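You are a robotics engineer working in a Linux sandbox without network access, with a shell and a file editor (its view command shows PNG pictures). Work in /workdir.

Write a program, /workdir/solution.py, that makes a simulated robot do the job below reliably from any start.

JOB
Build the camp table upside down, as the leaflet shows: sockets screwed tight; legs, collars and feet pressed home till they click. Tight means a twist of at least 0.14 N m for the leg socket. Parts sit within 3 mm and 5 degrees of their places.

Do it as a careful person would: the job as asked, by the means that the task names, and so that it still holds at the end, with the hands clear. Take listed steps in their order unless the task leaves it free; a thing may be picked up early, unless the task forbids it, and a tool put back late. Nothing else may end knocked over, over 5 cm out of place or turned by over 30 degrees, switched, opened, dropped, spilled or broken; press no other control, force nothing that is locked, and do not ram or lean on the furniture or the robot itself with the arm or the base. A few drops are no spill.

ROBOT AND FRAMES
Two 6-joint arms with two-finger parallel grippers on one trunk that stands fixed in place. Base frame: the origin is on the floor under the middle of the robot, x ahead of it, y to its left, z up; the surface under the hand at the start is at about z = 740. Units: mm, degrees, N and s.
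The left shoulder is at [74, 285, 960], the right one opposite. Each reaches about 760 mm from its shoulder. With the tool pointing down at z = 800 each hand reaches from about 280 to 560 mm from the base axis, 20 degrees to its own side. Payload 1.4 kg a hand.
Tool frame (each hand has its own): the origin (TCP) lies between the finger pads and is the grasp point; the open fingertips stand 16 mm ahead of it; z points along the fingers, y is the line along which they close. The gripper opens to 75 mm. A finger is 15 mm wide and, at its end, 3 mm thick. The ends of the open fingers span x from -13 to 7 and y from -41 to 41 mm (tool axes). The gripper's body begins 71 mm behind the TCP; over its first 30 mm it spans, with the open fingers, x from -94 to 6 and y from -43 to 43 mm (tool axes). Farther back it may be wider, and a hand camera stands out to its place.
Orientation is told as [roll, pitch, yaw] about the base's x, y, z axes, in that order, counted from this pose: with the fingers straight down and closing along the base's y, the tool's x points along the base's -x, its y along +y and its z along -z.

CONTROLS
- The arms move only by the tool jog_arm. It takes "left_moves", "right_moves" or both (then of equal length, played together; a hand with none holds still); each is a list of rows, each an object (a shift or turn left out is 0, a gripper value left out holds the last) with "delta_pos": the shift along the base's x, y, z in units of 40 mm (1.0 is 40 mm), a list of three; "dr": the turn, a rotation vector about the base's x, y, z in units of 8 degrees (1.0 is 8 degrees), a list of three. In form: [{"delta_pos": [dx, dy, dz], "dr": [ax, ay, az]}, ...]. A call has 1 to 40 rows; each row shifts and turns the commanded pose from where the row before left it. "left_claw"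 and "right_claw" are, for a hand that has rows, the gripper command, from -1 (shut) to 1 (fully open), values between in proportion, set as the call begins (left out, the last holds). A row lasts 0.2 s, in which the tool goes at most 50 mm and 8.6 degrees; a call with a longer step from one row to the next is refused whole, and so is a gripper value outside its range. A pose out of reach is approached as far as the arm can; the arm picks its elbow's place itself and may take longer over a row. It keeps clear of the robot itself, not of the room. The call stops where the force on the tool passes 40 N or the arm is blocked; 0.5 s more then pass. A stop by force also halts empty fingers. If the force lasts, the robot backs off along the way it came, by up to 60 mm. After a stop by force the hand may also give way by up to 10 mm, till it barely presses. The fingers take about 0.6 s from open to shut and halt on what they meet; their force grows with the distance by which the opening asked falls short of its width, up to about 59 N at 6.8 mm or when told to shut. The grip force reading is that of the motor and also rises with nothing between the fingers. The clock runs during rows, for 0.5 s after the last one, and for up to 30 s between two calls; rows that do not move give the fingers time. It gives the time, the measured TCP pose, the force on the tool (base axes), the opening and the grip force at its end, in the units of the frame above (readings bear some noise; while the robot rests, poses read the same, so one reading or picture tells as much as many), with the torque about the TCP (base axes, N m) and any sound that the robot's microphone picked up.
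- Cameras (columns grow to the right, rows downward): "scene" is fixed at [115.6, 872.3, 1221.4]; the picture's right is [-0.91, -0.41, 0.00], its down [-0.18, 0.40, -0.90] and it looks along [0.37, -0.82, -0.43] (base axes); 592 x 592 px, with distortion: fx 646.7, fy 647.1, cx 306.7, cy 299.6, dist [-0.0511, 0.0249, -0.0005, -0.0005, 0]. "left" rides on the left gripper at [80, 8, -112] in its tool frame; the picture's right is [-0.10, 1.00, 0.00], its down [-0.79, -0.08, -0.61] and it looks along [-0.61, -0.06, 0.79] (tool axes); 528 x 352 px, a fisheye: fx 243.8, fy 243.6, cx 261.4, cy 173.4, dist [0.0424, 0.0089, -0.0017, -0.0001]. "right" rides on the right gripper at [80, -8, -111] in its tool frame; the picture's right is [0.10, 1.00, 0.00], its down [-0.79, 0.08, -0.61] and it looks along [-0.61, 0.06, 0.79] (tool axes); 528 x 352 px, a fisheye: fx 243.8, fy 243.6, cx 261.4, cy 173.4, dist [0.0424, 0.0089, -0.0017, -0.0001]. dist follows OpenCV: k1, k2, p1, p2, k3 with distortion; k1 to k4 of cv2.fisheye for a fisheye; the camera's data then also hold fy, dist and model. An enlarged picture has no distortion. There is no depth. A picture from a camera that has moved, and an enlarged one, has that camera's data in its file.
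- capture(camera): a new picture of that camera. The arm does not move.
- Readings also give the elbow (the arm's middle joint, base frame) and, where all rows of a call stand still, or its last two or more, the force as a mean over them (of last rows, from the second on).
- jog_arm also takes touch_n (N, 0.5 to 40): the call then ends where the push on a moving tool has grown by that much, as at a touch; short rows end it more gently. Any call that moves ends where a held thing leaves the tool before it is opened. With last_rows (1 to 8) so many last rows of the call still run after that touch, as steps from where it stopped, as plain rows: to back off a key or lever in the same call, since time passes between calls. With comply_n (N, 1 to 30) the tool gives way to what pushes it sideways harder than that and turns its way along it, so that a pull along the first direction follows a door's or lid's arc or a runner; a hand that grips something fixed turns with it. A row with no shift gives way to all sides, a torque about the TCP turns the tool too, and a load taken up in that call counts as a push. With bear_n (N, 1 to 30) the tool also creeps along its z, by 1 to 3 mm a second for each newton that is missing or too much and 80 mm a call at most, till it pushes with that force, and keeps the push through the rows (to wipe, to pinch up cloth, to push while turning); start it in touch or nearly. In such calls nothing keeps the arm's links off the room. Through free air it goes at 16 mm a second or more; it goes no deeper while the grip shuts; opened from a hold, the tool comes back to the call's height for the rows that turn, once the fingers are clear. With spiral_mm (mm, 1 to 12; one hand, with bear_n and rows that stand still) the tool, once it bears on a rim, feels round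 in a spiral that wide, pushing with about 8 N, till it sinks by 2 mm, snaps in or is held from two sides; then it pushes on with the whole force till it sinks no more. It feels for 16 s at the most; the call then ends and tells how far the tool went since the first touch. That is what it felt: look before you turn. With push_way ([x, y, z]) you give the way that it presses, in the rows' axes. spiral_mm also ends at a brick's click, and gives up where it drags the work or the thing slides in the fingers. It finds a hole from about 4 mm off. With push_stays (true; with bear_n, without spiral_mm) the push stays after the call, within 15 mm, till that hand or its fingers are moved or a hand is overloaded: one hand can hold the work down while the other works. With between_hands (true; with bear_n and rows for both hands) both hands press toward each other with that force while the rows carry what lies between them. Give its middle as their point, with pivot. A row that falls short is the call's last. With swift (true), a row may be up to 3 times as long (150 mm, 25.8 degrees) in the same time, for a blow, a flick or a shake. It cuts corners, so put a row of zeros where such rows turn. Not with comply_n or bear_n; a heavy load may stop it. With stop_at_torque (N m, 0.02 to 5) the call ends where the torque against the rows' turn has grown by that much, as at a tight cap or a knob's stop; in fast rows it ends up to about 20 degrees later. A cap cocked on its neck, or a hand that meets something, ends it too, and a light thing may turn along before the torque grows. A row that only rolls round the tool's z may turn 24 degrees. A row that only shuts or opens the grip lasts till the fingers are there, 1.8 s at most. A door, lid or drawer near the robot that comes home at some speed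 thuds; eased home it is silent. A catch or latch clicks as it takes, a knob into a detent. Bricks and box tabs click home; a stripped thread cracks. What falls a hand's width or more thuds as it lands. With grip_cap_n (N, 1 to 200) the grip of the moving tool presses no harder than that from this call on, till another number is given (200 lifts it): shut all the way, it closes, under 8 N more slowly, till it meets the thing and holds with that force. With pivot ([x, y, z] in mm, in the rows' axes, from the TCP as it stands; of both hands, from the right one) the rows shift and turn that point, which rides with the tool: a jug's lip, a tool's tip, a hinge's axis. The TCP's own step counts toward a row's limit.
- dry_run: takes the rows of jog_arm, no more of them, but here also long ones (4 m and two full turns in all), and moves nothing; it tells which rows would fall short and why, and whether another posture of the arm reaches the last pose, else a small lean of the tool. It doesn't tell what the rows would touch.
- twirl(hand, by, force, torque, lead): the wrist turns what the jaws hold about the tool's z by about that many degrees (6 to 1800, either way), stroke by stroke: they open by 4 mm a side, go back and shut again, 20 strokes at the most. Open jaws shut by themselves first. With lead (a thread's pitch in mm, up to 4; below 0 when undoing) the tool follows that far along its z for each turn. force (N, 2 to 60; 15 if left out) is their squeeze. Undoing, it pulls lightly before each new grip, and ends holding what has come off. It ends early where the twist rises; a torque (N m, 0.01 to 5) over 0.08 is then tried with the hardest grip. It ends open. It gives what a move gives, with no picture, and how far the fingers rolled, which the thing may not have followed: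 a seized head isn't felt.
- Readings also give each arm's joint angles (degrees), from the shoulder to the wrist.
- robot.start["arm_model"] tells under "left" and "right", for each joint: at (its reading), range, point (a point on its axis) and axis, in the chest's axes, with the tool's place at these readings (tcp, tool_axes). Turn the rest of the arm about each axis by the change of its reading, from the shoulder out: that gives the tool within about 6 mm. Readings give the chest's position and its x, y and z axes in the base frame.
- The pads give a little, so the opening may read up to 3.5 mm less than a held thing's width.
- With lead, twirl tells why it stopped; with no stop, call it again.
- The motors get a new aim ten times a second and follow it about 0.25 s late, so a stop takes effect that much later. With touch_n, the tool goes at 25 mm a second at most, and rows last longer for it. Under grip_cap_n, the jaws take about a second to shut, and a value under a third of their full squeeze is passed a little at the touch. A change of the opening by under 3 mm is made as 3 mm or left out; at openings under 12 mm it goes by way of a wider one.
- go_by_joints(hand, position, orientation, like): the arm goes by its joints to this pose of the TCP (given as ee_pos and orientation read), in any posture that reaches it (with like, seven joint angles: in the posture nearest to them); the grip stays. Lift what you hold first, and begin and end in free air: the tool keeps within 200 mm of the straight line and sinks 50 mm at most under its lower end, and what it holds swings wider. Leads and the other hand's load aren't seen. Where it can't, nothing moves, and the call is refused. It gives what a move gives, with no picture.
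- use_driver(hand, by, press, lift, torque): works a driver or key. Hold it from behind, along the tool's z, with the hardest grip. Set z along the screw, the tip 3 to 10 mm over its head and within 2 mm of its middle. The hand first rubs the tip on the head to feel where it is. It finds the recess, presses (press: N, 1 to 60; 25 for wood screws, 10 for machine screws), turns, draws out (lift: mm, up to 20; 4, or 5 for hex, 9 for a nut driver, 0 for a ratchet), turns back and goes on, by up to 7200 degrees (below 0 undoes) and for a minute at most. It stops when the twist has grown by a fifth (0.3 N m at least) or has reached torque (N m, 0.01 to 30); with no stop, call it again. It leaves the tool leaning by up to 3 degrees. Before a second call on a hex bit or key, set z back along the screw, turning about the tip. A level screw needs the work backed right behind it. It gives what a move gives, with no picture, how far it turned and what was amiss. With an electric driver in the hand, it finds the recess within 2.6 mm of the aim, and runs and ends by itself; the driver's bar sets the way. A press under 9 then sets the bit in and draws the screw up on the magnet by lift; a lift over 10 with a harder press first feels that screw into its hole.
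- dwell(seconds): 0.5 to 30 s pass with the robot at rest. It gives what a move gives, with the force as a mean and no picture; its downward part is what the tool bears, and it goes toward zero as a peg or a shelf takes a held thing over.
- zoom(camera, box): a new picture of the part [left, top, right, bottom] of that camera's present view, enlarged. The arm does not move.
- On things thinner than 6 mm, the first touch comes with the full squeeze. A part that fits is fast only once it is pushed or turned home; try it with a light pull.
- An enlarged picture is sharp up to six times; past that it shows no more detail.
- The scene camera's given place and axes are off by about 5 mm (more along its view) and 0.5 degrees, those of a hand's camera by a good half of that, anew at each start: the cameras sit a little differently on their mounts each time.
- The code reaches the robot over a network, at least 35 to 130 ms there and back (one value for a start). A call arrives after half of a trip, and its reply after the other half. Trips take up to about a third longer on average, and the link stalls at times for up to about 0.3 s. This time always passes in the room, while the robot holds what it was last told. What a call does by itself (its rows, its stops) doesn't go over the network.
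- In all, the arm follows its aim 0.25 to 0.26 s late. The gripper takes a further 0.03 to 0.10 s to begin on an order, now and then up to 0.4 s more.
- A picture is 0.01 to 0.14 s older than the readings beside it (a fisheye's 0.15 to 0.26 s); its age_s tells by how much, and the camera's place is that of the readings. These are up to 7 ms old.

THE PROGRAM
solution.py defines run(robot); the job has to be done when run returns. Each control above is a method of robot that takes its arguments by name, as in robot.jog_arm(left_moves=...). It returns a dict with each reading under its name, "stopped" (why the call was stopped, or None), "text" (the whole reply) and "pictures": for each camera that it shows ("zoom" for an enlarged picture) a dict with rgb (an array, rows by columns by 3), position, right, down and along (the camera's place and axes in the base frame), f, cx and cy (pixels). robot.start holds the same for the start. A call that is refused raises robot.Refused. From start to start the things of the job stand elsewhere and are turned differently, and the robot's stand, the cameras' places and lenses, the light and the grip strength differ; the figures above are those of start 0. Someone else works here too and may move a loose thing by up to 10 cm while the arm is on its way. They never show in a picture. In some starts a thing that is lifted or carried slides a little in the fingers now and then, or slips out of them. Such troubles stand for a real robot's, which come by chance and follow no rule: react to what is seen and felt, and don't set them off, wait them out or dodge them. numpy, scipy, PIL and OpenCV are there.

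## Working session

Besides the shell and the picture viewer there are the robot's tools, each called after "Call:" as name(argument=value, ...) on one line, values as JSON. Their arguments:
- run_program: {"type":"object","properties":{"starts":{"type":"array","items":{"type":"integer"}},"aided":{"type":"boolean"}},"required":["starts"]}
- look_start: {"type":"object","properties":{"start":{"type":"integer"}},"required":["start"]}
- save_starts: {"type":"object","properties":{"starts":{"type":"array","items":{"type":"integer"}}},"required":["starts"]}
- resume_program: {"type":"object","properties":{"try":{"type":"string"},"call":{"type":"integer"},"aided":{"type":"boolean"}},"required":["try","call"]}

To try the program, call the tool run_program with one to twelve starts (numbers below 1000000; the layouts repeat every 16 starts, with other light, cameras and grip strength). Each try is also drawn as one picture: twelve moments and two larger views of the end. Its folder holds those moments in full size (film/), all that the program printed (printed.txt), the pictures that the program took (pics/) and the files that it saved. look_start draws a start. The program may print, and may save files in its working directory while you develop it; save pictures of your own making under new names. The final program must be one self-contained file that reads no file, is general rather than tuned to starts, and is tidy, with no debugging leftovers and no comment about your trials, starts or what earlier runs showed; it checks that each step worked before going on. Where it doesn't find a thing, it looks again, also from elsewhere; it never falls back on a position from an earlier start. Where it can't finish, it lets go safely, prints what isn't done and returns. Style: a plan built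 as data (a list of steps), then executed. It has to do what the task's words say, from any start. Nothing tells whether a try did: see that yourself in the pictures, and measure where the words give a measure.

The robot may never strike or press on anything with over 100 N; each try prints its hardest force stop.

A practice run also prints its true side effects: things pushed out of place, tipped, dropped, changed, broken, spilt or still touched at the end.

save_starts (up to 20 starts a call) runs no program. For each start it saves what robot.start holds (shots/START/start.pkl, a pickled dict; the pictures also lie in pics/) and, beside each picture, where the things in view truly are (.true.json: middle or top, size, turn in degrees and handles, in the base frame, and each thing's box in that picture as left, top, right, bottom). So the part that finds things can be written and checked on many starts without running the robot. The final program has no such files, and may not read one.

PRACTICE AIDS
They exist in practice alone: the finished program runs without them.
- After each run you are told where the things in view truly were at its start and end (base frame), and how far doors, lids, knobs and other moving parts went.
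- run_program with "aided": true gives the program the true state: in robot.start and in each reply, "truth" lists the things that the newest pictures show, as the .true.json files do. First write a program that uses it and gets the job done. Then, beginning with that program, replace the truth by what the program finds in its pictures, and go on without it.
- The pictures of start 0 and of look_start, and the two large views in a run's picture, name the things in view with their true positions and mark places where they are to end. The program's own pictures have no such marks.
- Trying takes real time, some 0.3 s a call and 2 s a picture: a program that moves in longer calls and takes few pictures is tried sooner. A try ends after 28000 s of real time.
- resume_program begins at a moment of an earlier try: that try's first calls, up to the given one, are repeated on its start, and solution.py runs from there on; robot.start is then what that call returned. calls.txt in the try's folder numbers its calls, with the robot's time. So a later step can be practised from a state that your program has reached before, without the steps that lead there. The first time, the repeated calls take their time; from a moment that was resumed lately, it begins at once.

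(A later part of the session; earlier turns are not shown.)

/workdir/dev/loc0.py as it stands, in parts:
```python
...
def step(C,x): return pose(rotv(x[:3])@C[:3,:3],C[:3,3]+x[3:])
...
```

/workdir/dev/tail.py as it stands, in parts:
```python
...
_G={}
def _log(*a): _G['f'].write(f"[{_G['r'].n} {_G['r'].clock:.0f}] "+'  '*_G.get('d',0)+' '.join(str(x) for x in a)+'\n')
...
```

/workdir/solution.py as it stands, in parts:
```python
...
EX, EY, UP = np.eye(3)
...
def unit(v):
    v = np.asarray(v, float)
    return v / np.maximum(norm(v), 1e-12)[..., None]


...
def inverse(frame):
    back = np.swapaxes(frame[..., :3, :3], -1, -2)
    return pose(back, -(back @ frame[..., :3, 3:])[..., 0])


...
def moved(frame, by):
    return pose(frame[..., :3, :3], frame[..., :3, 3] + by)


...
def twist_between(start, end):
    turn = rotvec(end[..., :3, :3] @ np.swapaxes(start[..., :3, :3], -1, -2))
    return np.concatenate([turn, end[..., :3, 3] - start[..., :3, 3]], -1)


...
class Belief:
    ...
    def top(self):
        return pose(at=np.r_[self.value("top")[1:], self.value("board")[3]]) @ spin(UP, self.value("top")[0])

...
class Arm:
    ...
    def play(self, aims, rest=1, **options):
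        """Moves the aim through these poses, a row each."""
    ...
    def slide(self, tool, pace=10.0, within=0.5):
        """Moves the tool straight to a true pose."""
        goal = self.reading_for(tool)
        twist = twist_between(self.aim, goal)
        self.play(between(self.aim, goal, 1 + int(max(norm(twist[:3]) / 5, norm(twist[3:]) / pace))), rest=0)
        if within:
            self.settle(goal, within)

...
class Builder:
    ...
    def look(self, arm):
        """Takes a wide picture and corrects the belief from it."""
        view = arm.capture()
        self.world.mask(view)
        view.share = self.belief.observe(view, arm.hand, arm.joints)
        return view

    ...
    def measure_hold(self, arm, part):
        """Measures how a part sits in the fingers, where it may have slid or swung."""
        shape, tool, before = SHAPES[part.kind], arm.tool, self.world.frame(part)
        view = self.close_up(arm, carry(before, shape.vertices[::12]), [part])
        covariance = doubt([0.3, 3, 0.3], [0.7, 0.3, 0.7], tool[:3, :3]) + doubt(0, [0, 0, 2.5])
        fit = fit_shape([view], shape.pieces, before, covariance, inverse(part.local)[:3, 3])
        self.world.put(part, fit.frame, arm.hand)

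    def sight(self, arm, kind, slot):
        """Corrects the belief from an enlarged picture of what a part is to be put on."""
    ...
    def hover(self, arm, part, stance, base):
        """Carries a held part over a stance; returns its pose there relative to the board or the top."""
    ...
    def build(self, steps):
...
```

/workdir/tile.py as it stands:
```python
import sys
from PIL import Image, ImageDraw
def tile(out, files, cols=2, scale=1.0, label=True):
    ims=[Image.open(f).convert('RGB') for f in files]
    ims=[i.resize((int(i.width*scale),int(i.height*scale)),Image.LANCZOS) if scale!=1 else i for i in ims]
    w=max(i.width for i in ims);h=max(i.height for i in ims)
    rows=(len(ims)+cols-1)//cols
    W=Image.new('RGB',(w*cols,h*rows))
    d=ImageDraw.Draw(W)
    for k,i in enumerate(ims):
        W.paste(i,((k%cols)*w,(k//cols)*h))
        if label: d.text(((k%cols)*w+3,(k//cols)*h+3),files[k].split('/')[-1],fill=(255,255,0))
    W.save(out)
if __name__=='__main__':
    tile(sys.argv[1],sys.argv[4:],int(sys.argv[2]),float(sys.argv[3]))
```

```bash
cd /workdir; cat > dev/o <<'EOF'
#!/bin/bash
# usage: o run [from] [to] [all]
f=/workdir/runs/$1/out.txt
awk -v a=${2:-0} -v b=${3:-999999} '{n=substr($1,2)+0; if($1 ~ /^\[/) cur=n; if(cur>=a && cur<=b) print}' $f | { if [ -z "$4" ]; then grep -v -e ' obs ' -e ' \. ' -e 'relocate' -e 'measure_hold' -e 'hover ' -e '  = ' -e ' release' -e 'survey \[' -e 'inspect '; else cat; fi; } | sed -e 's/  */ /g' | cut -c1-${W:-190}
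EOF
chmod +x dev/o; dev/o 015_start7; dev/o 015_start7 125 150 all
```

```text
[0 0] get_bearings
[6 7] fit x [-0.8 -1.9 0.6] tilt 0.1 q0.69 n247 moved [-0.1 -0. 0.1 -0.8 -1.9 0.6]
[18 30] fit x [ 5.1 0.3 -4.4] tilt 0.1 q0.62 n252 moved [-0.1 -0.1 0.1 5.1 0.3 -4.4]
[25 41] survey {'socket': 4, 'leg': 4, 'long brace': 2, 'short brace': 2, 'collar': 4, 'foot': 4}
[29 45] identify [ 555.1 -510. 753.8] ['socket', 'foot'] -> socket [ 562.4 -519.2 752.5] tilt 96 q0.92
[30 45] identify [ 472.7 -342.9 753.8] ['socket', 'foot'] -> socket [ 469.6 -335.7 764.2] tilt 97 q0.84
[31 45] identify [ 538.7 -265. 753.8] ['socket', 'foot'] -> foot [ 542.9 -260.3 761.8] tilt 1 q0.75
[32 45] identify [ 613. -328.7 753.8] ['socket', 'foot'] -> foot [ 617.3 -324.8 761.8] tilt 1 q0.51
[33 45] identify [ 557.6 -441.5 753.8] ['socket', 'foot'] -> foot [ 562.8 -443.7 761.8] tilt 1 q0.80
[34 45] identify [ 557.7 -386.3 753.8] ['socket', 'foot'] -> foot [ 564.5 -386.4 760.9] tilt 0 q0.63
[35 45] identify [ 610.1 -393. 753.8] ['collar'] -> collar [ 609.4 -393.5 755.7] tilt 0 q0.94
[36 45] identify [ 484.4 -407.7 753.8] ['socket', 'foot'] -> foot [ 491.9 -412.7 760.7] tilt 85 q0.22
[37 45] identify [ 491.4 -259.7 753.8] ['socket', 'foot'] -> foot [ 491.9 -255.9 761.1] tilt 180 q0.48
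[38 45] identify [ 484.4 -408.6 753.8] ['collar'] -> collar [ 484.1 -407.3 754.8] tilt 0 q0.67
[39 45] identify [ 493.5 -253.8 753.8] ['collar'] -> collar [ 492.7 -255.2 755.5] tilt 0 q0.61
[40 45] identify [ 437.1 -216.4 753.8] ['socket', 'foot'] -> socket [ 439.8 -218.8 779.5] tilt 41 q0.46
[41 45] identify [ 508.9 -219.7 753.8] ['socket', 'foot'] -> foot [ 494.5 -237. 760.8] tilt 85 q0.35
[44 60] identify [ 611.4 -329.3 754.5] ['socket', 'foot'] -> foot [ 614.4 -326.8 762.4] tilt 85 q0.56
[45 60] identify [ 645.8 -406.7 754.5] ['socket', 'foot'] -> foot [ 644.8 -393.2 761.7] tilt 85 q0.56
[46 60] identify [ 503. -479.7 754.5] ['socket', 'foot'] -> socket [ 526.9 -492.1 760. ] tilt 0 q0.15
[50 70] identify [ 341.9 -120.5 754.3] ['socket', 'foot'] -> socket [ 342.5 -127.7 759.7] tilt 0 q0.88
[51 70] identify [337.3 34.7 754.3] ['socket', 'foot'] -> foot [329.1 2.3 750.6] tilt 85 q0.56
[52 70] identify [336.6 -7.8 754.3] ['socket', 'foot'] -> foot [329.2 2.3 750.7] tilt 85 q0.54
[53 70] identify [ 361.4 -301.8 754.3] ['socket', 'foot'] -> socket [ 352.9 -316.3 753.2] tilt 96 q0.78
[54 70] identify [ 333.4 -175.6 754.3] ['socket', 'foot'] -> foot [ 325.6 -177.6 750.3] tilt 86 q0.43
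[55 70] identify [ 375. -243.9 754.3] ['socket', 'foot'] -> foot [ 368.5 -245.5 755.8] tilt 63 q0.33
[56 70] identify [ 421.5 -189.9 754.3] ['socket', 'foot'] -> socket [ 430.7 -201.2 780.1] tilt 43 q0.36
[57 70] identify [ 383.1 -246.8 754.3] ['collar'] -> collar [ 376.9 -244.1 755.1] tilt 1 q0.84
[60 88] identify [ 646.2 -468.7 754.2] ['socket', 'foot'] -> foot [ 645.4 -449.7 761.3] tilt 85 q0.57
[61 88] identify [ 644.9 -409.7 754.2] ['socket', 'foot'] -> foot [ 646.8 -392.3 761. ] tilt 85 q0.62
[61 88] build [Step(kind='socket', slot=1, action='screw') Step(kind='socket', slot=3, action='screw') Step(kind='socket', slot=0, action='screw') Step(kind='socket', slot=2, action='screw')
[61 88] CHECKPOINT cp00 pics 42 cpu 38
[61 88] perform Step(kind='socket', slot=1, action='screw')
[61 88] screw Step(kind='socket', slot=1, action='screw')
[61 88] deliver Step(kind='socket', slot=1, action='screw')
[61 88] pick <socket board None> M(left ga40+ w24 [-6.1 0. 37.8] S[625.4 68.4 755.2]t0)
[66 103] fit socket [ 340.5 -130. 760.2] tilt 0.3 q0.97 n132 moved [-0.1 0.2 0.9 -1.6 2. 1.5]
[72 111] insert left <socket left None> Step(kind='socket', slot=1, action='screw') S[625.4 68.4 755.2]t0
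[75 115] fit socket [621.4 71. 824.5] tilt 0.8 q0.99 n76 moved [ 0.5 1.2 0. -0.3 0.3 -0.4]
[75 115] sight left socket 1
[83 121] lower [621.2 69.8 792. ] 3.40
[92 128] lower [622.7 69.2 792. ] 3.40
[102 136] lower [619.7 70.4 792. ] 3.40
[112 144] lower [621.8 71.3 792. ] 3.40
[122 153] lower [620.6 68.3 792. ] 3.40
[133 162] lower [624.2 68.6 792. ] 3.40
[143 170] lower [618.2 70.9 792. ] 3.40
[147 173] SETBACK the socket didn't go on
the socket didn't go on
[147 173] END pics 47 cpu 41
[125 155] . lower [624.5 67.6 804.4] lag [ 0.4 1. -0.2 -4. 0.5 -13.1] F [-1.1 1. 1.4] Mz -0.03 w 22.6
[125 155] = 12.41
[126 156] . ease [625.6 68.1 806.2] lag [ 0.2 0.2 -0. -1.1 -0.5 -1.8] F [ 5.8 -1.3 -1. ] Mz 0.04 w 22.6
[133 162] lower [624.2 68.6 792. ] 3.40
[134 162] . lower [624.7 68.3 803.9] lag [ 0. -0. 0. -0.4 0.2 -5.1] F [-6.5 3.4 0.8] Mz -0.05 w 22.6
[135 163] . lower [627.1 67.5 804.4] lag [ 0.3 0.8 -0. -2.9 0.9 -10.5] F [-0.2 -0.1 1.3] Mz 0.03 w 22.6
[135 163] = 12.43
[136 164] . ease [627.1 66.8 805.3] lag [ 0.1 0.3 -0.1 -0.2 0.7 -0.8] F [2.7 0.1 0.3] Mz -0.02 w 22.6
[143 170] lower [618.2 70.9 792. ] 3.40
[144 171] . lower [619.8 70.2 807.9] lag [ 0.2 0.6 -0. -1.7 0.6 -7.2] F [-2.2 0.7 0.5] Mz -0.01 w 22.6
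[145 172] . lower [620.5 71.6 803.2] lag [ 0.2 0.5 -0.1 -2.3 -0.7 -7.6] F [-3.6 1.2 0. ] Mz 0.06 w 22.6
[146 172] . lower [620.2 70.7 802.4] lag [ 0.2 0.6 -0.1 -2. 0.1 -11.7] F [-1.5 1.8 3.1] Mz 0.0 w 22.6
[146 172] = 10.42
[147 173] . ease [620.7 70.6 804.3] lag [-0. -0.1 0. -0.4 0. -2. ] F [-0.9 0.9 -0.7] Mz 0.03 w 22.6
[147 173] SETBACK the socket didn't go on
the socket didn't go on
[147 173] END pics 47 cpu 41
```

```bash
cd /workdir; dev/o 015_start7 72 123 all; tail -n 1 runs/015*/out.txt; ls runs/015_start7/dbg | tail -5; python tile.py pics/t.png 2 1 runs/015_start7/dbg/007[56]*.jpg
```

```text
[72 111] insert left <socket left None> Step(kind='socket', slot=1, action='screw') S[625.4 68.4 755.2]t0
[72 111] hover left <socket left None> S[625.4 68.4 755.2]t0 top
[74 115] obs l 0.92 tool/top moved [-0. -0.4 -0.1 1. 0.2 1.4] top [ -1. 538. -60.4] board [ -1. 537.4 -59.4 749.3]
[74 115] measure_hold left <socket left None>
[75 115] fit socket [621.4 71. 824.5] tilt 0.8 q0.99 n76 moved [ 0.5 1.2 0. -0.3 0.3 -0.4]
[75 115] = [ 85.3 130. 5.6]
[75 115] sight left socket 1
[76 115] obs l zoom 0.77 tool/top moved [-0. -0.4 0.1 -2. 0.3 0.1] top [ -1.2 538.3 -60.2] board [ -1.1 537.5 -59.2 748.9]
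[76 115] = 0.77
[83 121] . settle [621.8 70.8 808.4] lag [ 0.1 0.2 -0.1 -0.6 -1. -0.9] F [ 5.8 -2.8 -0.4] Mz 0.01 w 22.6
[83 121] lower [621.2 69.8 792. ] 3.40
[84 122] . lower [622.2 70.3 806.4] lag [ 0.2 0.5 0.1 -1.1 -0.6 -5.8] F [-6.2 2.6 0.3] Mz 0.02 w 22.6
[85 122] . lower [622.5 68.2 805. ] lag [ 0.2 0.6 0.2 -1.4 1.4 -9.6] F [ 1.9 -0.6 -0.1] Mz 0.0 w 22.6
[86 123] . lower [624.1 67.7 804.2] lag [ 0.4 1. 0.2 -3.1 1.8 -13.6] F [-0.8 0.3 0.8] Mz 0.06 w 22.6
[86 123] = 12.21
[87 124] . ease [624.4 66.5 805. ] lag [ 0.2 0.2 0.2 -0.3 1.2 -0.8] F [ 0.8 -0.2 0.5] Mz 0.02 w 22.6
[92 128] lower [622.7 69.2 792. ] 3.40
[93 129] . lower [624.8 68.5 807.4] lag [ 0.3 0.4 -0.1 -2.1 0.6 -7.8] F [-2.1 -0.1 1.2] Mz -0.03 w 22.6
[94 130] . lower [625.6 67.4 804.9] lag [ 0.2 0.7 -0. -2.9 1.6 -10.4] F [ 0.9 -0.3 -0.2] Mz 0.01 w 22.6
[94 130] = 12.93
[95 131] . ease [627.2 66.8 808.3] lag [ 0.2 0.2 -0. -1.6 0.5 -3.4] F [ 4.9 -1.5 -0.3] Mz 0.02 w 22.6
[97 132] . settle [619.6 71.9 809. ] lag [-0.1 0.2 0. 0.1 -1.5 -1.6] F [ 5.9 -2.9 -1. ] Mz 0.02 w 22.6
[99 134] . settle [622.4 70. 812.9] lag [ 0.3 0.2 -0.3 -2.6 0.2 -5.5] F [-6.9 2.4 0. ] Mz -0.01 w 22.6
[102 136] lower [619.7 70.4 792. ] 3.40
[103 137] . lower [620.6 69.4 803.2] lag [-0. 0.1 0.1 -0.8 0.8 -4. ] F [-0.9 -0.3 3.1] Mz 0.0 w 22.6
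[104 138] . lower [620.7 69.2 803. ] lag [ -0. 0.2 0. -0.9 0.9 -11.6] F [-2.7 0.5 2.9] Mz -0.01 w 22.6
[104 138] = 11.04
[105 139] . ease [620. 69. 802.2] lag [-0.2 -0.4 -0. 0.8 0.2 0.7] F [-5.3 2.9 0.4] Mz -0.04 w 22.6
[112 144] lower [621.8 71.3 792. ] 3.40
[113 145] . lower [621.2 70.5 802.9] lag [ 0.3 -0.2 0. 0.6 0.8 -2.8] F [-7.7 2.5 1.9] Mz 0.02 w 22.6
[114 146] . lower [621.7 70.9 802.7] lag [ 0.5 -0.2 0.1 0.3 0.2 -10.1] F [-3.8 0.7 3.6] Mz -0.01 w 22.6
[114 146] = 10.75
[115 147] . ease [620.2 69.1 803.4] lag [ 0.3 -0.2 0.3 1.5 1.8 -0.8] F [ 2.3 -1.4 -1.5] Mz 0.0 w 22.6
[122 153] . settle [620.3 66.6 809. ] lag [-0. -0.1 0. 0.3 1.6 -1.7] F [-5.6 2.5 0.3] Mz -0.05 w 22.6
[122 153] lower [620.6 68.3 792. ] 3.40
[123 154] . lower [622.7 68.7 808.7] lag [ 0.2 0.4 -0.2 -2. -0.5 -7.6] F [-1.9 1.1 0.2] Mz 0.0 w 22.6
==> runs/015_start0/out.txt <==
[455 566] END pics 152 cpu 116

==> runs/015_start3/out.txt <==
[374 458] END pics 111 cpu 103

==> runs/015_start6/out.txt <==
[1299 1994] END pics 360 cpu 162

==> runs/015_start7/out.txt <==
[147 173] END pics 47 cpu 41
0060_id_foot.jpg
0061_id_foot.jpg
0066_refine_socket.jpg
0075_measure_hold_socket.jpg
0076_obs.jpg
```

View /workdir/pics/t.png

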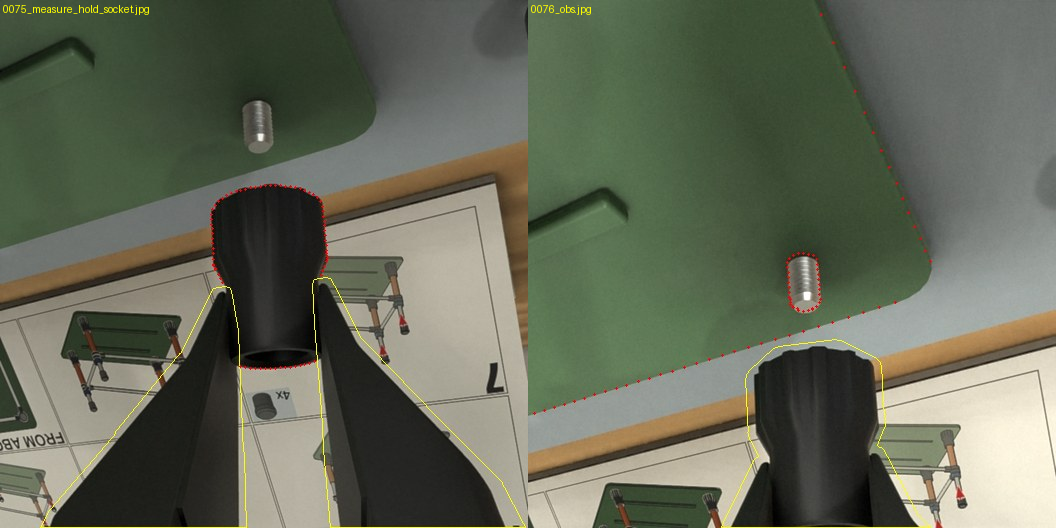

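```bash
cd /workdir; W=150 dev/o 015_start6 | grep -v -e identify -e ' sight' | awk 'NR<130'
```

```text
[0 0] get_bearings
[7 7] fit x [-1.5 0.1 1.6] tilt 0.0 q0.69 n246 moved [-0. -0. 0. -1.5 0.1 1.6]
[19 31] fit x [-2.4 0.3 -3.2] tilt 0.1 q0.66 n251 moved [-0.1 -0. 0.1 -2.4 0.3 -3.2]
[26 43] survey {'socket': 4, 'leg': 4, 'long brace': 2, 'short brace': 2, 'collar': 4, 'foot': 4}
[121 182] build [Step(kind='socket', slot=1, action='screw') Step(kind='socket', slot=3, action='screw') Step(kind='socket', slot=0, action='screw') S
[121 182] CHECKPOINT cp00 pics 92 cpu 106
[121 182] perform Step(kind='socket', slot=1, action='screw')
[121 182] screw Step(kind='socket', slot=1, action='screw')
[121 182] deliver Step(kind='socket', slot=1, action='screw')
[121 182] pick <socket board None> M(right ga100- w30 [9.4 0. 7.7] S[502.5 -19.1 770.7]t96)
[127 197] fit socket [ 303.5 -135.4 751.8] tilt 96.2 q0.71 n119 moved [ 0. 0.1 0.2 -0.6 -0.2 -0.2]
[136 207] set_down right <socket right None> S[502.5 -19.1 770.7]t96
[139 210] fit socket [498.4 -14.5 821.5] tilt 97.4 q0.87 n77 moved [-0.2 -0.2 -0.1 0.2 0.1 0.2]
[146 217] lower [494.8 -14.1 779. ] -2.00
[155 226] pick <socket top None> M(left ga50- w24 [ 7.3 0. 38.5] S[574.3 174. 753.9]t0)
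[161 238] fit socket [490.6 -2.5 768.4] tilt 95.9 q0.90 n150 moved [ 0.3 0.4 1.7 1. -0.6 0.6]
[171 249] insert left <socket left None> Step(kind='socket', slot=1, action='screw') S[574.3 174. 753.9]t0
[174 255] fit socket [575.4 177.2 821.7] tilt 0.9 q0.80 n63 moved [-1.2 -0.1 -0. -0.3 -0.6 1.5]
[182 262] lower [574.3 181.9 791.7] 3.83
[706 1034] CHECKPOINT cp01 pics 222 cpu 132
[706 1034] perform Step(kind='socket', slot=3, action='screw')
[706 1034] screw Step(kind='socket', slot=3, action='screw')
[706 1034] deliver Step(kind='socket', slot=3, action='screw')
[706 1034] pick <socket board None> M(right ga100- w30 [9.4 0. 7.7] S[ 398. -123.1 764.9]t96)
[712 1046] fit socket [ 483.3 -234.8 761.9] tilt 96.2 q0.93 n118 moved [ 0.6 0.2 0.7 0.1 -0.5 -0.9]
[727 1061] set_down right <socket right None> S[ 398. -123.1 764.9]t96
[730 1067] fit socket [ 392.5 -116.8 809.3] tilt 94.2 q0.93 n82 moved [ 2. 1.9 -0.1 -0.6 0.9 -0.3]
[736 1073] lower [ 392.6 -117.9 772.4] -2.00
[744 1081] pick <socket board None> M(right ga60+ w24 [-8.2 0. 35.2] S[414.2 226.4 753.5]t0)
[748 1091] fit socket [ 382.2 -106.5 762.3] tilt 96.6 q0.94 n111 moved [-0.2 -0.2 0.3 0.4 -0.1 -0.3]
[754 1098] insert right <socket right None> Step(kind='socket', slot=3, action='screw') S[414.2 226.4 753.5]t0
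[758 1106] fit socket [408.5 219.8 814.6] tilt 0.7 q0.99 n76 moved [-0.2 0.3 0. 0. 0.2 -2. ]
[766 1113] lower [408.3 220.2 791.2] 4.01
[785 1138] SETBACK something is in the left hand's way
something is in the left hand's way
[785 1138] CHECKPOINT cp01 pics 233 cpu 138
[785 1138] perform Step(kind='socket', slot=3, action='screw')
[785 1138] screw Step(kind='socket', slot=3, action='screw')
[1250 1935] CHECKPOINT cp02 pics 354 cpu 158
[1250 1935] perform Step(kind='socket', slot=0, action='screw')
[1250 1935] screw Step(kind='socket', slot=0, action='screw')
[1250 1935] deliver Step(kind='socket', slot=0, action='screw')
[1250 1935] pick <socket board None> M(right ga90+ w40 [ 0. -13. 20.] S[ 423.2 -226.2 765.3]t96)
[1256 1946] fit socket [ 541.8 -245.3 763.3] tilt 96.4 q0.86 n113 moved [ 0.3 -0.2 -0.6 -1.1 0.5 -0.1]
[1271 1961] set_down right <socket right None> S[ 423.2 -226.2 765.3]t96
[1274 1964] fit socket [ 406.1 -213. 812.6] tilt 96.7 q0.96 n68 moved [ 2.9 -3. 0.4 0.8 0.6 -4.1]
[1276 1967] lower [ 407.5 -211.9 779.7] -2.00
[1284 1975] pick <socket board None> M(right ga60+ w24 [-8.2 0. 39.1] S[524.2 -65.7 754. ]t0)
[1288 1981] fit socket [ 409.7 -209.3 763.3] tilt 96.6 q0.92 n111 moved [-0.2 -0.2 1.7 0.3 -0.3 0.2]
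[1298 1992] insert right <socket right None> Step(kind='socket', slot=0, action='screw') S[524.2 -65.7 754. ]t0
[1299 1994] SETBACK the right arm was stopped: stopped in row 4 (right hand): the held thing left the tool; the commanded pose is now the measured one
the right arm was stopped: stopped in row 4 (right hand): the held thing left the tool; the commanded pose is now the measured one
[1299 1994] END pics 360 cpu 162
```

```bash
cd /workdir; W=150 dev/o 015_start3 | grep -v -e identify -e ' sight' | head -50; W=150 dev/o 015_start0 | grep -v -e identify -e ' sight' | head -50
```

```text
[0 0] get_bearings
[6 6] fit x [ 0.2 -0.2 0.9] tilt 0.1 q0.67 n249 moved [ 0.1 -0.1 -0.1 0.2 -0.2 0.9]
[18 26] fit x [-4.4 1.4 -0.3] tilt 0.1 q0.61 n244 moved [ 0. -0. -0. -4.4 1.4 -0.3]
[25 37] survey {'socket': 4, 'leg': 4, 'long brace': 2, 'short brace': 2, 'collar': 4, 'foot': 4}
[99 151] build [Step(kind='socket', slot=1, action='screw') Step(kind='socket', slot=3, action='screw') Step(kind='socket', slot=0, action='screw') St
[99 151] CHECKPOINT cp00 pics 70 cpu 88
[99 151] perform Step(kind='socket', slot=1, action='screw')
[99 151] screw Step(kind='socket', slot=1, action='screw')
[99 151] deliver Step(kind='socket', slot=1, action='screw')
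[99 151] pick <socket board None> M(right ga90+ w40 [ 0. 13. 20.] S[499.7 15.6 771.5]t96)
[105 167] fit socket [ 315.1 -226.9 752.4] tilt 96.3 q0.62 n113 moved [-0.2 0.1 0.5 -0. -0.2 -0. ]
[117 179] set_down right <socket right None> S[499.7 15.6 771.5]t96
[120 182] fit socket [483. 0.3 822.1] tilt 96.8 q0.95 n71 moved [ 0.8 0.7 0.1 -0.1 0.2 -1.2]
[126 188] lower [484.8 0.9 783. ] -2.00
[131 194] pick <socket top None> M(left ga50- w24 [ 7.3 0. 38.5] S[567.2 144.9 754.5]t0)
[138 206] fit socket [486.1 6.7 769.2] tilt 95.8 q0.83 n144 moved [-0.4 0.4 -0.9 1.8 1.5 0.4]
[149 217] insert left <socket left None> Step(kind='socket', slot=1, action='screw') S[567.2 144.9 754.5]t0
[152 222] fit socket [565.6 151.2 816.9] tilt 0.5 q0.80 n62 moved [-0. -0. -0. -0.1 0.2 -2.2]
[160 228] lower [567.4 151.3 795.5] 4.14
[172 238] lower [567.3 152.9 795.5] 4.14
[184 248] lower [567.4 149.7 795.5] 4.14
[192 254] lower [565.8 151.2 795.5] 4.14
[203 263] lower [569. 151.3 795.5] 4.14
[214 272] lower [567.3 154.5 795.5] 4.14
[225 281] lower [567.5 148.1 795.5] 4.14
[251 317] SETBACK a pose is out of the left arm's reach
a pose is out of the left arm's reach
[251 317] CHECKPOINT cp00 pics 84 cpu 97
[251 317] perform Step(kind='socket', slot=1, action='screw')
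[251 317] screw Step(kind='socket', slot=1, action='screw')
[373 456] SETBACK a pose is out of the left arm's reach
a pose is out of the left arm's reach
[373 456] CHECKPOINT cp00 pics 111 cpu 102
[373 456] perform Step(kind='socket', slot=1, action='screw')
[373 456] screw Step(kind='socket', slot=1, action='screw')
[374 458] SETBACK no clear path for the left arm
no clear path for the left arm
[374 458] END pics 111 cpu 103
[0 0] get_bearings
[6 6] fit x [ 1.7 -0.6 -3.4] tilt 0.1 q0.68 n252 moved [ 0.1 -0.1 -0.1 1.7 -0.6 -3.4]
[19 28] fit x [-0.4 1.7 5.8] tilt 0.1 q0.69 n242 moved [ 0.1 -0. -0. -0.4 1.7 5.8]
[27 42] survey {'socket': 4, 'leg': 4, 'long brace': 2, 'short brace': 2, 'collar': 4, 'foot': 4}
[117 157] build [Step(kind='socket', slot=1, action='screw') Step(kind='socket', slot=3, action='screw') Step(kind='socket', slot=0, action='screw') S
[117 157] CHECKPOINT cp00 pics 92 cpu 95
[117 157] perform Step(kind='socket', slot=1, action='screw')
[117 157] screw Step(kind='socket', slot=1, action='screw')
[117 157] deliver Step(kind='socket', slot=1, action='screw')
[117 157] pick <socket board None> M(right ga90+ w30 [-9.5 0. 5.6] S[449.8 -19.5 770.6]t96)
[122 171] fit socket [ 373.2 -220.1 763.6] tilt 96.7 q0.73 n145 moved [-0.2 0.1 0.3 -0.1 -0.6 0.4]
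[128 178] set_down right <socket right None> S[449.8 -19.5 770.6]t96
[131 182] fit socket [447.3 -16.7 817.8] tilt 96.1 q0.66 n102 moved [ 0.2 0.2 0.1 -0. 0. -0. ]
[138 188] lower [445. -14.9 779.1] -2.00
[145 196] pick <socket top None> M(left ga50- w24 [ 7.3 0. 38.5] S[517.1 188.3 754. ]t0)
[151 208] fit socket [439.4 -3.6 769.7] tilt 96.1 q0.80 n148 moved [ 0.2 0.2 0.4 -1.2 1.6 0.8]
[165 221] insert left <socket left None> Step(kind='socket', slot=1, action='screw') S[517.1 188.3 754. ]t0
[168 227] fit socket [515.6 195.6 821.6] tilt 1.4 q0.77 n64 moved [ 0.4 -0. 0. 0.3 0.5 -1.4]
[176 234] lower [516.9 194.6 794.5] 4.80
[361 469] CHECKPOINT cp01 pics 143 cpu 108
[361 469] perform Step(kind='socket', slot=3, action='screw')
[361 469] screw Step(kind='socket', slot=3, action='screw')
[361 469] deliver Step(kind='socket', slot=3, action='screw')
[361 469] pick <socket board None> M(right ga50- w24 [ 7.3 0. 38.5] S[336.9 207.8 754.3]t0)
[366 479] fit socket [ 429.4 -353.1 764.6] tilt 96.6 q0.37 n125 moved [-0.1 -0.1 -0.6 0.9 0.8 0.3]
[366 479] SETBACK a socket isn't where it was
a socket isn't where it was
[366 479] CHECKPOINT cp01 pics 145 cpu 109
[366 479] perform Step(kind='socket', slot=3, action='screw')
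[369 483] screw Step(kind='socket', slot=3, action='screw')
[369 483] deliver Step(kind='socket', slot=3, action='screw')
[369 483] pick <socket board None> M(right ga50+ w24 [-7.3 0. 37.5] S[336.8 209. 754.9]t0)
[373 492] fit socket [ 342.8 -373.2 760.1] tilt 71.8 q0.99 n120 moved [ 0.2 -0.2 -0.6 0.1 0.5 0.9]
[384 503] insert right <socket right None> Step(kind='socket', slot=3, action='screw') S[336.8 209. 754.9]t0
[387 510] fit socket [333.5 199.8 821.3] tilt 0.9 q0.81 n74 moved [-0.7 0.4 0. -0.2 -0.4 0.9]
[394 515] lower [333.4 203.2 791.7] 3.93
[400 520] lower [334.1 204.6 791.7] 3.93
[410 529] lower [332.7 201.8 791.7] 3.93
[421 538] lower [331.9 203.9 791.7] 3.93
[432 547] lower [334.8 202.5 791.7] 3.93
[441 554] lower [334.8 206.1 791.7] 3.93
[451 563] lower [332. 200.3 791.7] 3.93
[455 566] SETBACK the socket didn't go on
the socket didn't go on
[455 566] END pics 152 cpu 116
```

```bash
cd /workdir; cat > build.py <<'EOF'
"""build.py | build.py dev [run/cp.pkl [until]] [x=dev/file.py]"""
import glob,sys
s=''.join(open(f).read().rstrip('\n')+'\n\n\n' for f in sorted(glob.glob('/workdir/src/[a-z]_*.py'))).rstrip('\n')+'\n'
x=[a[2:] for a in sys.argv if a.startswith('x=')];A=[a for a in sys.argv if not a.startswith('x=')]
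if len(A)>1:
    res=A[2] if len(A)>2 else None;until=int(A[3]) if len(A)>3 else None
    s+=open('/workdir/dev/tail.py').read()+f"RESUME={res and '/workdir/runs/'+res!r};UNTIL={until}\n"
    for f in x: s+=open(f).read()
    if res: print([l for l in open('/workdir/runs/'+res.split('/')[0]+'/out.txt') if 'CHECKPOINT '+res.split('/')[1][:-4]+' ' in l])
compile(s,'s','exec');open('/workdir/solution.py','w').write(s)
EOF
cat > dev/x1.py <<'EOF'
def _truth(b):
    for t in _G['r'].truth or []:
        if t['name'] in('leg socket','camp table top') and t['centre'][1]>-100: _log('   TRUTH',t['name'],t['centre'],t.get('yaw'),t.get('tilt'))
def _ins(self,arm,part,step,stance):
    place=self.hover(arm,part,stance,'top');self.sight(arm,step.kind,step.slot);travel=12
    for off in [(0,0),(3,0),(-3,0),(0,3),(0,-3),(0,0)]:
        tool=self.belief.top@place@inverse(part.local);ahead=unit(np.cross(tool[:3,1],UP))
        tool=moved(tool,off[0]*ahead+off[1]*np.cross(UP,ahead))
        arm.slide(moved(tool,(travel+3)*UP),within=1.0);_log('OFFSET',off,'at',arm.tool[:3,3]-tool[:3,3])
        try: arm.play([],rest=5,bear_n=8,spiral_mm=5,push_way=[0,0,-1])
        except Setback as e: _log(e)
        _log('  RESULT',arm.tool[:3,3]-tool[:3,3],twist_between(tool,arm.tool)[:3]);arm.aim=arm.reading
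        self.look(arm);_truth(self)
        arm.slide(moved(arm.tool,UP*(tool[2,3]+25-arm.tool[2,3])),within=0);self.look(arm);self.measure_hold(arm,part);self.sight(arm,step.kind,step.slot);_truth(self)
    raise SystemError
Builder.insert=_ins
EOF
sed -i "s/e\[:130\]/e[:330]/" dev/tail.py; python build.py dev 015_start7/cp00.pkl x=dev/x1.py
```

```text
['[61 88]   CHECKPOINT cp00 pics 42 cpu 38\n']
```

Call:
resume_program(try="runs/015_start7", call=61, aided=true)

```text
start 7: the program ran to its end; ended at 204 s after 68 calls; force stops 0; side effects: ct socket is still touched; picture: runs/016_start7/film.png
truly, at the start (base frame, mm): long brace middle [535.0, 335.0, 763.0], turned 0.0 degrees; short brace middle [535.0, 219.0, 763.0], turned 0.0 degrees; long brace middle [535.0, 277.0, 763.0], turned 0.0 degrees; short brace middle [535.0, 161.0, 763.0], turned 0.0 degrees; leg socket middle [565.0, -507.0, 754.0], turned 122.0 degrees; table leg middle [650.0, -262.0, 831.0], turned -90.0 degrees; lock collar middle [492.0, -247.0, 757.0], turned 143.0 degrees; rubber foot middle [542.0, -251.0, 762.0], turned -130.0 degrees; leg socket middle [341.0, -123.0, 760.0], turned -165.0 degrees; table leg middle [650.0, -319.0, 831.0], turned -90.0 degrees; lock collar middle [378.0, -238.0, 757.0], turned -111.0 degrees; rubber foot middle [617.0, -314.0, 762.0], turned 3.0 degrees; leg socket middle [356.0, -310.0, 754.0], turned 74.0 degrees; table leg middle [650.0, -376.0, 831.0], turned -90.0 degrees; lock collar middle [486.0, -398.0, 757.0], turned -3.0 degrees; rubber foot middle [565.0, -376.0, 762.0], turned -90.0 degrees
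truly, at the end (base frame, mm): long brace middle [535.0, 335.0, 763.0], turned 0.0 degrees; short brace middle [535.0, 219.0, 763.0], turned 0.0 degrees; long brace middle [535.0, 277.0, 763.0], turned 0.0 degrees; short brace middle [535.0, 161.0, 763.0], turned 0.0 degrees; leg socket middle [565.0, -507.0, 754.0], turned 122.0 degrees; table leg middle [650.0, -262.0, 831.0], turned -90.0 degrees; lock collar middle [492.0, -247.0, 757.0], turned 143.0 degrees; rubber foot middle [542.0, -251.0, 762.0], turned -130.0 degrees; leg socket middle [618.0, 84.0, 777.0], turned -134.0 degrees; table leg middle [650.0, -319.0, 831.0], turned -90.0 degrees; lock collar middle [378.0, -238.0, 757.0], turned -111.0 degrees; rubber foot middle [617.0, -314.0, 762.0], turned 3.0 degrees; leg socket middle [356.0, -310.0, 754.0], turned 74.0 degrees; table leg middle [650.0, -376.0, 831.0], turned -90.0 degrees; lock collar middle [486.0, -398.0, 757.0], turned -3.0 degrees; rubber foot middle [565.0, -376.0, 762.0], turned -90.0 degrees
```

```bash
cd /workdir; W=420 dev/o 016_start7 10 999 all | grep -v -e ' obs ' -e settle -e ' = '| head -70
```

```text
[13 112] . grip [ 336.6 -125.1 777.6] lag [ 0.2 0.2 -0.2 -0.2 0. 0.3] F [0.2 0.1 1.2] Mz 0.02 w 22.8
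[14 113] hover left <socket left None> S[625.4 68.4 755.2]t0 top
[16 117] measure_hold left <socket left None>
[17 117] fit socket [621.5 71.7 823.8] tilt 0.7 q0.99 n75 moved [0.4 1. 0. 0.1 0. 0.8]
[17 117] sight left socket 1
[25 123] OFFSET (0, 0) at [-1.2 -0.4 12.5]
[26 143] . _ins [625. 68.3 809.1] lag [0. 0. 0. 0. 0. 0.] F [ 0.5 -1. -1.3] Mz 0.02 w 22.6 the left tool went since the first touch: [0.0, -0.8, 5.0] stops so far: 1 stopped in row 5 (left hand): the arm was blocked; the commanded pose is now the measured one
[26 143] the left arm was stopped: stopped in row 5 (left hand): the arm was blocked; the commanded pose is now the measured one
[26 143] RESULT [ 4. -1.1 18. ] [ -7.7 -15. -1.1]
[27 143] TRUTH leg socket [631.0, 74.0, 795.0] -135.0 16
[28 144] . slide [622.2 67.1 808.1] lag [-0.5 -1.3 0.2 4.8 0.4 7.7] F [ 3.5 -1.1 -1.4] Mz -0.07 w 22.6 stops so far: 1
[29 144] measure_hold left <socket left None>
[30 144] fit socket [621.7 66.7 806.4] tilt 14.3 q0.94 n70 moved [ 0.5 1.2 -0. 0. -0. 0.2]
[30 144] sight left socket 1
[31 144] TRUTH leg socket [627.0, 75.0, 792.0] -135.0 15
[32 146] . slide [619.9 72.1 803.5] lag [-0.6 -1.6 0.2 5.2 -5.1 2.4] F [ 3.9 -1.2 0.2] Mz 0.01 w 22.6 stops so far: 1
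[38 150] OFFSET (3, 0) at [-0.7 0.1 14.1]
[39 161] . _ins [623.8 61.8 796.1] lag [0. 0. 0. 0. 0. 0.] F [0.2 0.3 0.1] Mz 0.0 w 22.6 the left tool went since the first touch: [-4.4, -1.7, -7.5] stops so far: 1 stopped in row 5 (left hand): it sank and bears again, or is held from two sides; the commanded pose is now the measured one
[39 161] the left arm was stopped: stopped in row 5 (left hand): it sank and bears again, or is held from two sides; the commanded pose is now the measured one
[39 161] RESULT [-0.7 -5.1 4.8] [ -4.5 -11. -0.3]
[40 161] TRUTH leg socket [627.0, 73.0, 783.0] -134.0 12
[41 162] . slide [618.5 64.2 805.5] lag [-0.6 -1.7 -0.1 6.4 -2.9 10.4] F [ 1.4 -0.4 -2.7] Mz 0.01 w 22.6 stops so far: 1
[42 162] measure_hold left <socket left None>
[43 162] fit socket [618.1 64. 805.1] tilt 9.0 q0.98 n65 moved [ 0.4 1.1 0. 0.3 -0.1 0.2]
[43 162] sight left socket 1
[44 162] TRUTH leg socket [621.0, 75.0, 790.0] -134.0 11
[45 164] . slide [612.8 69.5 803.1] lag [-0.6 -1.1 0.2 6. 0. 3. ] F [-2.7 1.1 0.1] Mz -0.02 w 22.6 stops so far: 1
[49 168] OFFSET (-3, 0) at [ 0.7 0.7 14.9]
[50 174] . _ins [622.6 66.4 796. ] lag [0. 0. 0. 0. 0. 0.] F [ 0.9 -0.8 -0.7] Mz -0.04 w 22.6 the left tool went since the first touch: [0.7, -0.3, -8.2] stops so far: 1 stopped in row 5 (left hand): it sank and bears again, or is held from two sides; the commanded pose is now the measured one
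[50 174] the left arm was stopped: stopped in row 5 (left hand): it sank and bears again, or is held from two sides; the commanded pose is now the measured one
[50 174] RESULT [ 4. -3.1 4.5] [-3.1 -7.3 -0.1]
[51 174] TRUTH leg socket [625.0, 77.0, 782.0] -134.0 8
[52 175] . slide [617.4 68.7 804.5] lag [-0.6 -1.7 0. 5.8 -2.4 11.5] F [ 1. 0.3 -0.2] Mz 0.03 w 22.6 stops so far: 1
[53 175] measure_hold left <socket left None>
[54 175] fit socket [617.5 68.7 804.7] tilt 5.3 q0.95 n74 moved [ 0.3 0.8 0. 0.2 -0. 0.2]
[54 175] sight left socket 1
[55 175] TRUTH leg socket [619.0, 80.0, 790.0] -134.0 7
[56 177] . slide [617.4 71.2 803.3] lag [-0.5 -1.3 0. 5.1 0.1 2.6] F [-2.1 1. -0.1] Mz -0.01 w 22.6 stops so far: 1
[59 179] OFFSET (0, 3) at [ 0.1 -0.9 15.3]
[60 199] . _ins [622.5 72.5 790.5] lag [ 4.8 10.2 0.7 -3.5 -0.4 19.7] F [-3.8 0.1 9.4] Mz 0.03 w 22.4 the left tool went since the first touch: [-3.7, 0.8, 0.4] stops so far: 1
[60 199] RESULT [ 0.3 1.1 -0.7] [ -4.9 -10.4 -0.8]
[61 199] TRUTH leg socket [627.0, 79.0, 780.0] -134.0 13
[62 200] . slide [618.1 74.6 793.2] lag [-0.7 -1.5 -0.2 5.4 -2.9 23. ] F [ 2.2 -1.8 3.5] Mz 0.0 w 22.4 stops so far: 1
[63 200] measure_hold left <socket left None>
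[64 200] fit socket [617.8 74.7 792.9] tilt 9.9 q0.88 n74 moved [ 0.1 0.2 0. -0.1 0.1 0. ]
[64 200] sight left socket 1
[65 200] TRUTH leg socket [622.0, 83.0, 779.0] -134.0 11
[66 202] . slide [620.1 71.1 790. ] lag [-0.5 -0.4 -0.2 -0.1 -5.2 15.7] F [-4.4 0.9 6.3] Mz -0.07 w 22.4 stops so far: 1
[68 204] SETBACK something is in the left hand's way
something is in the left hand's way
[68 204] CHECKPOINT cp20 pics 21 cpu 7
[68 204] END pics 21 cpu 7
```

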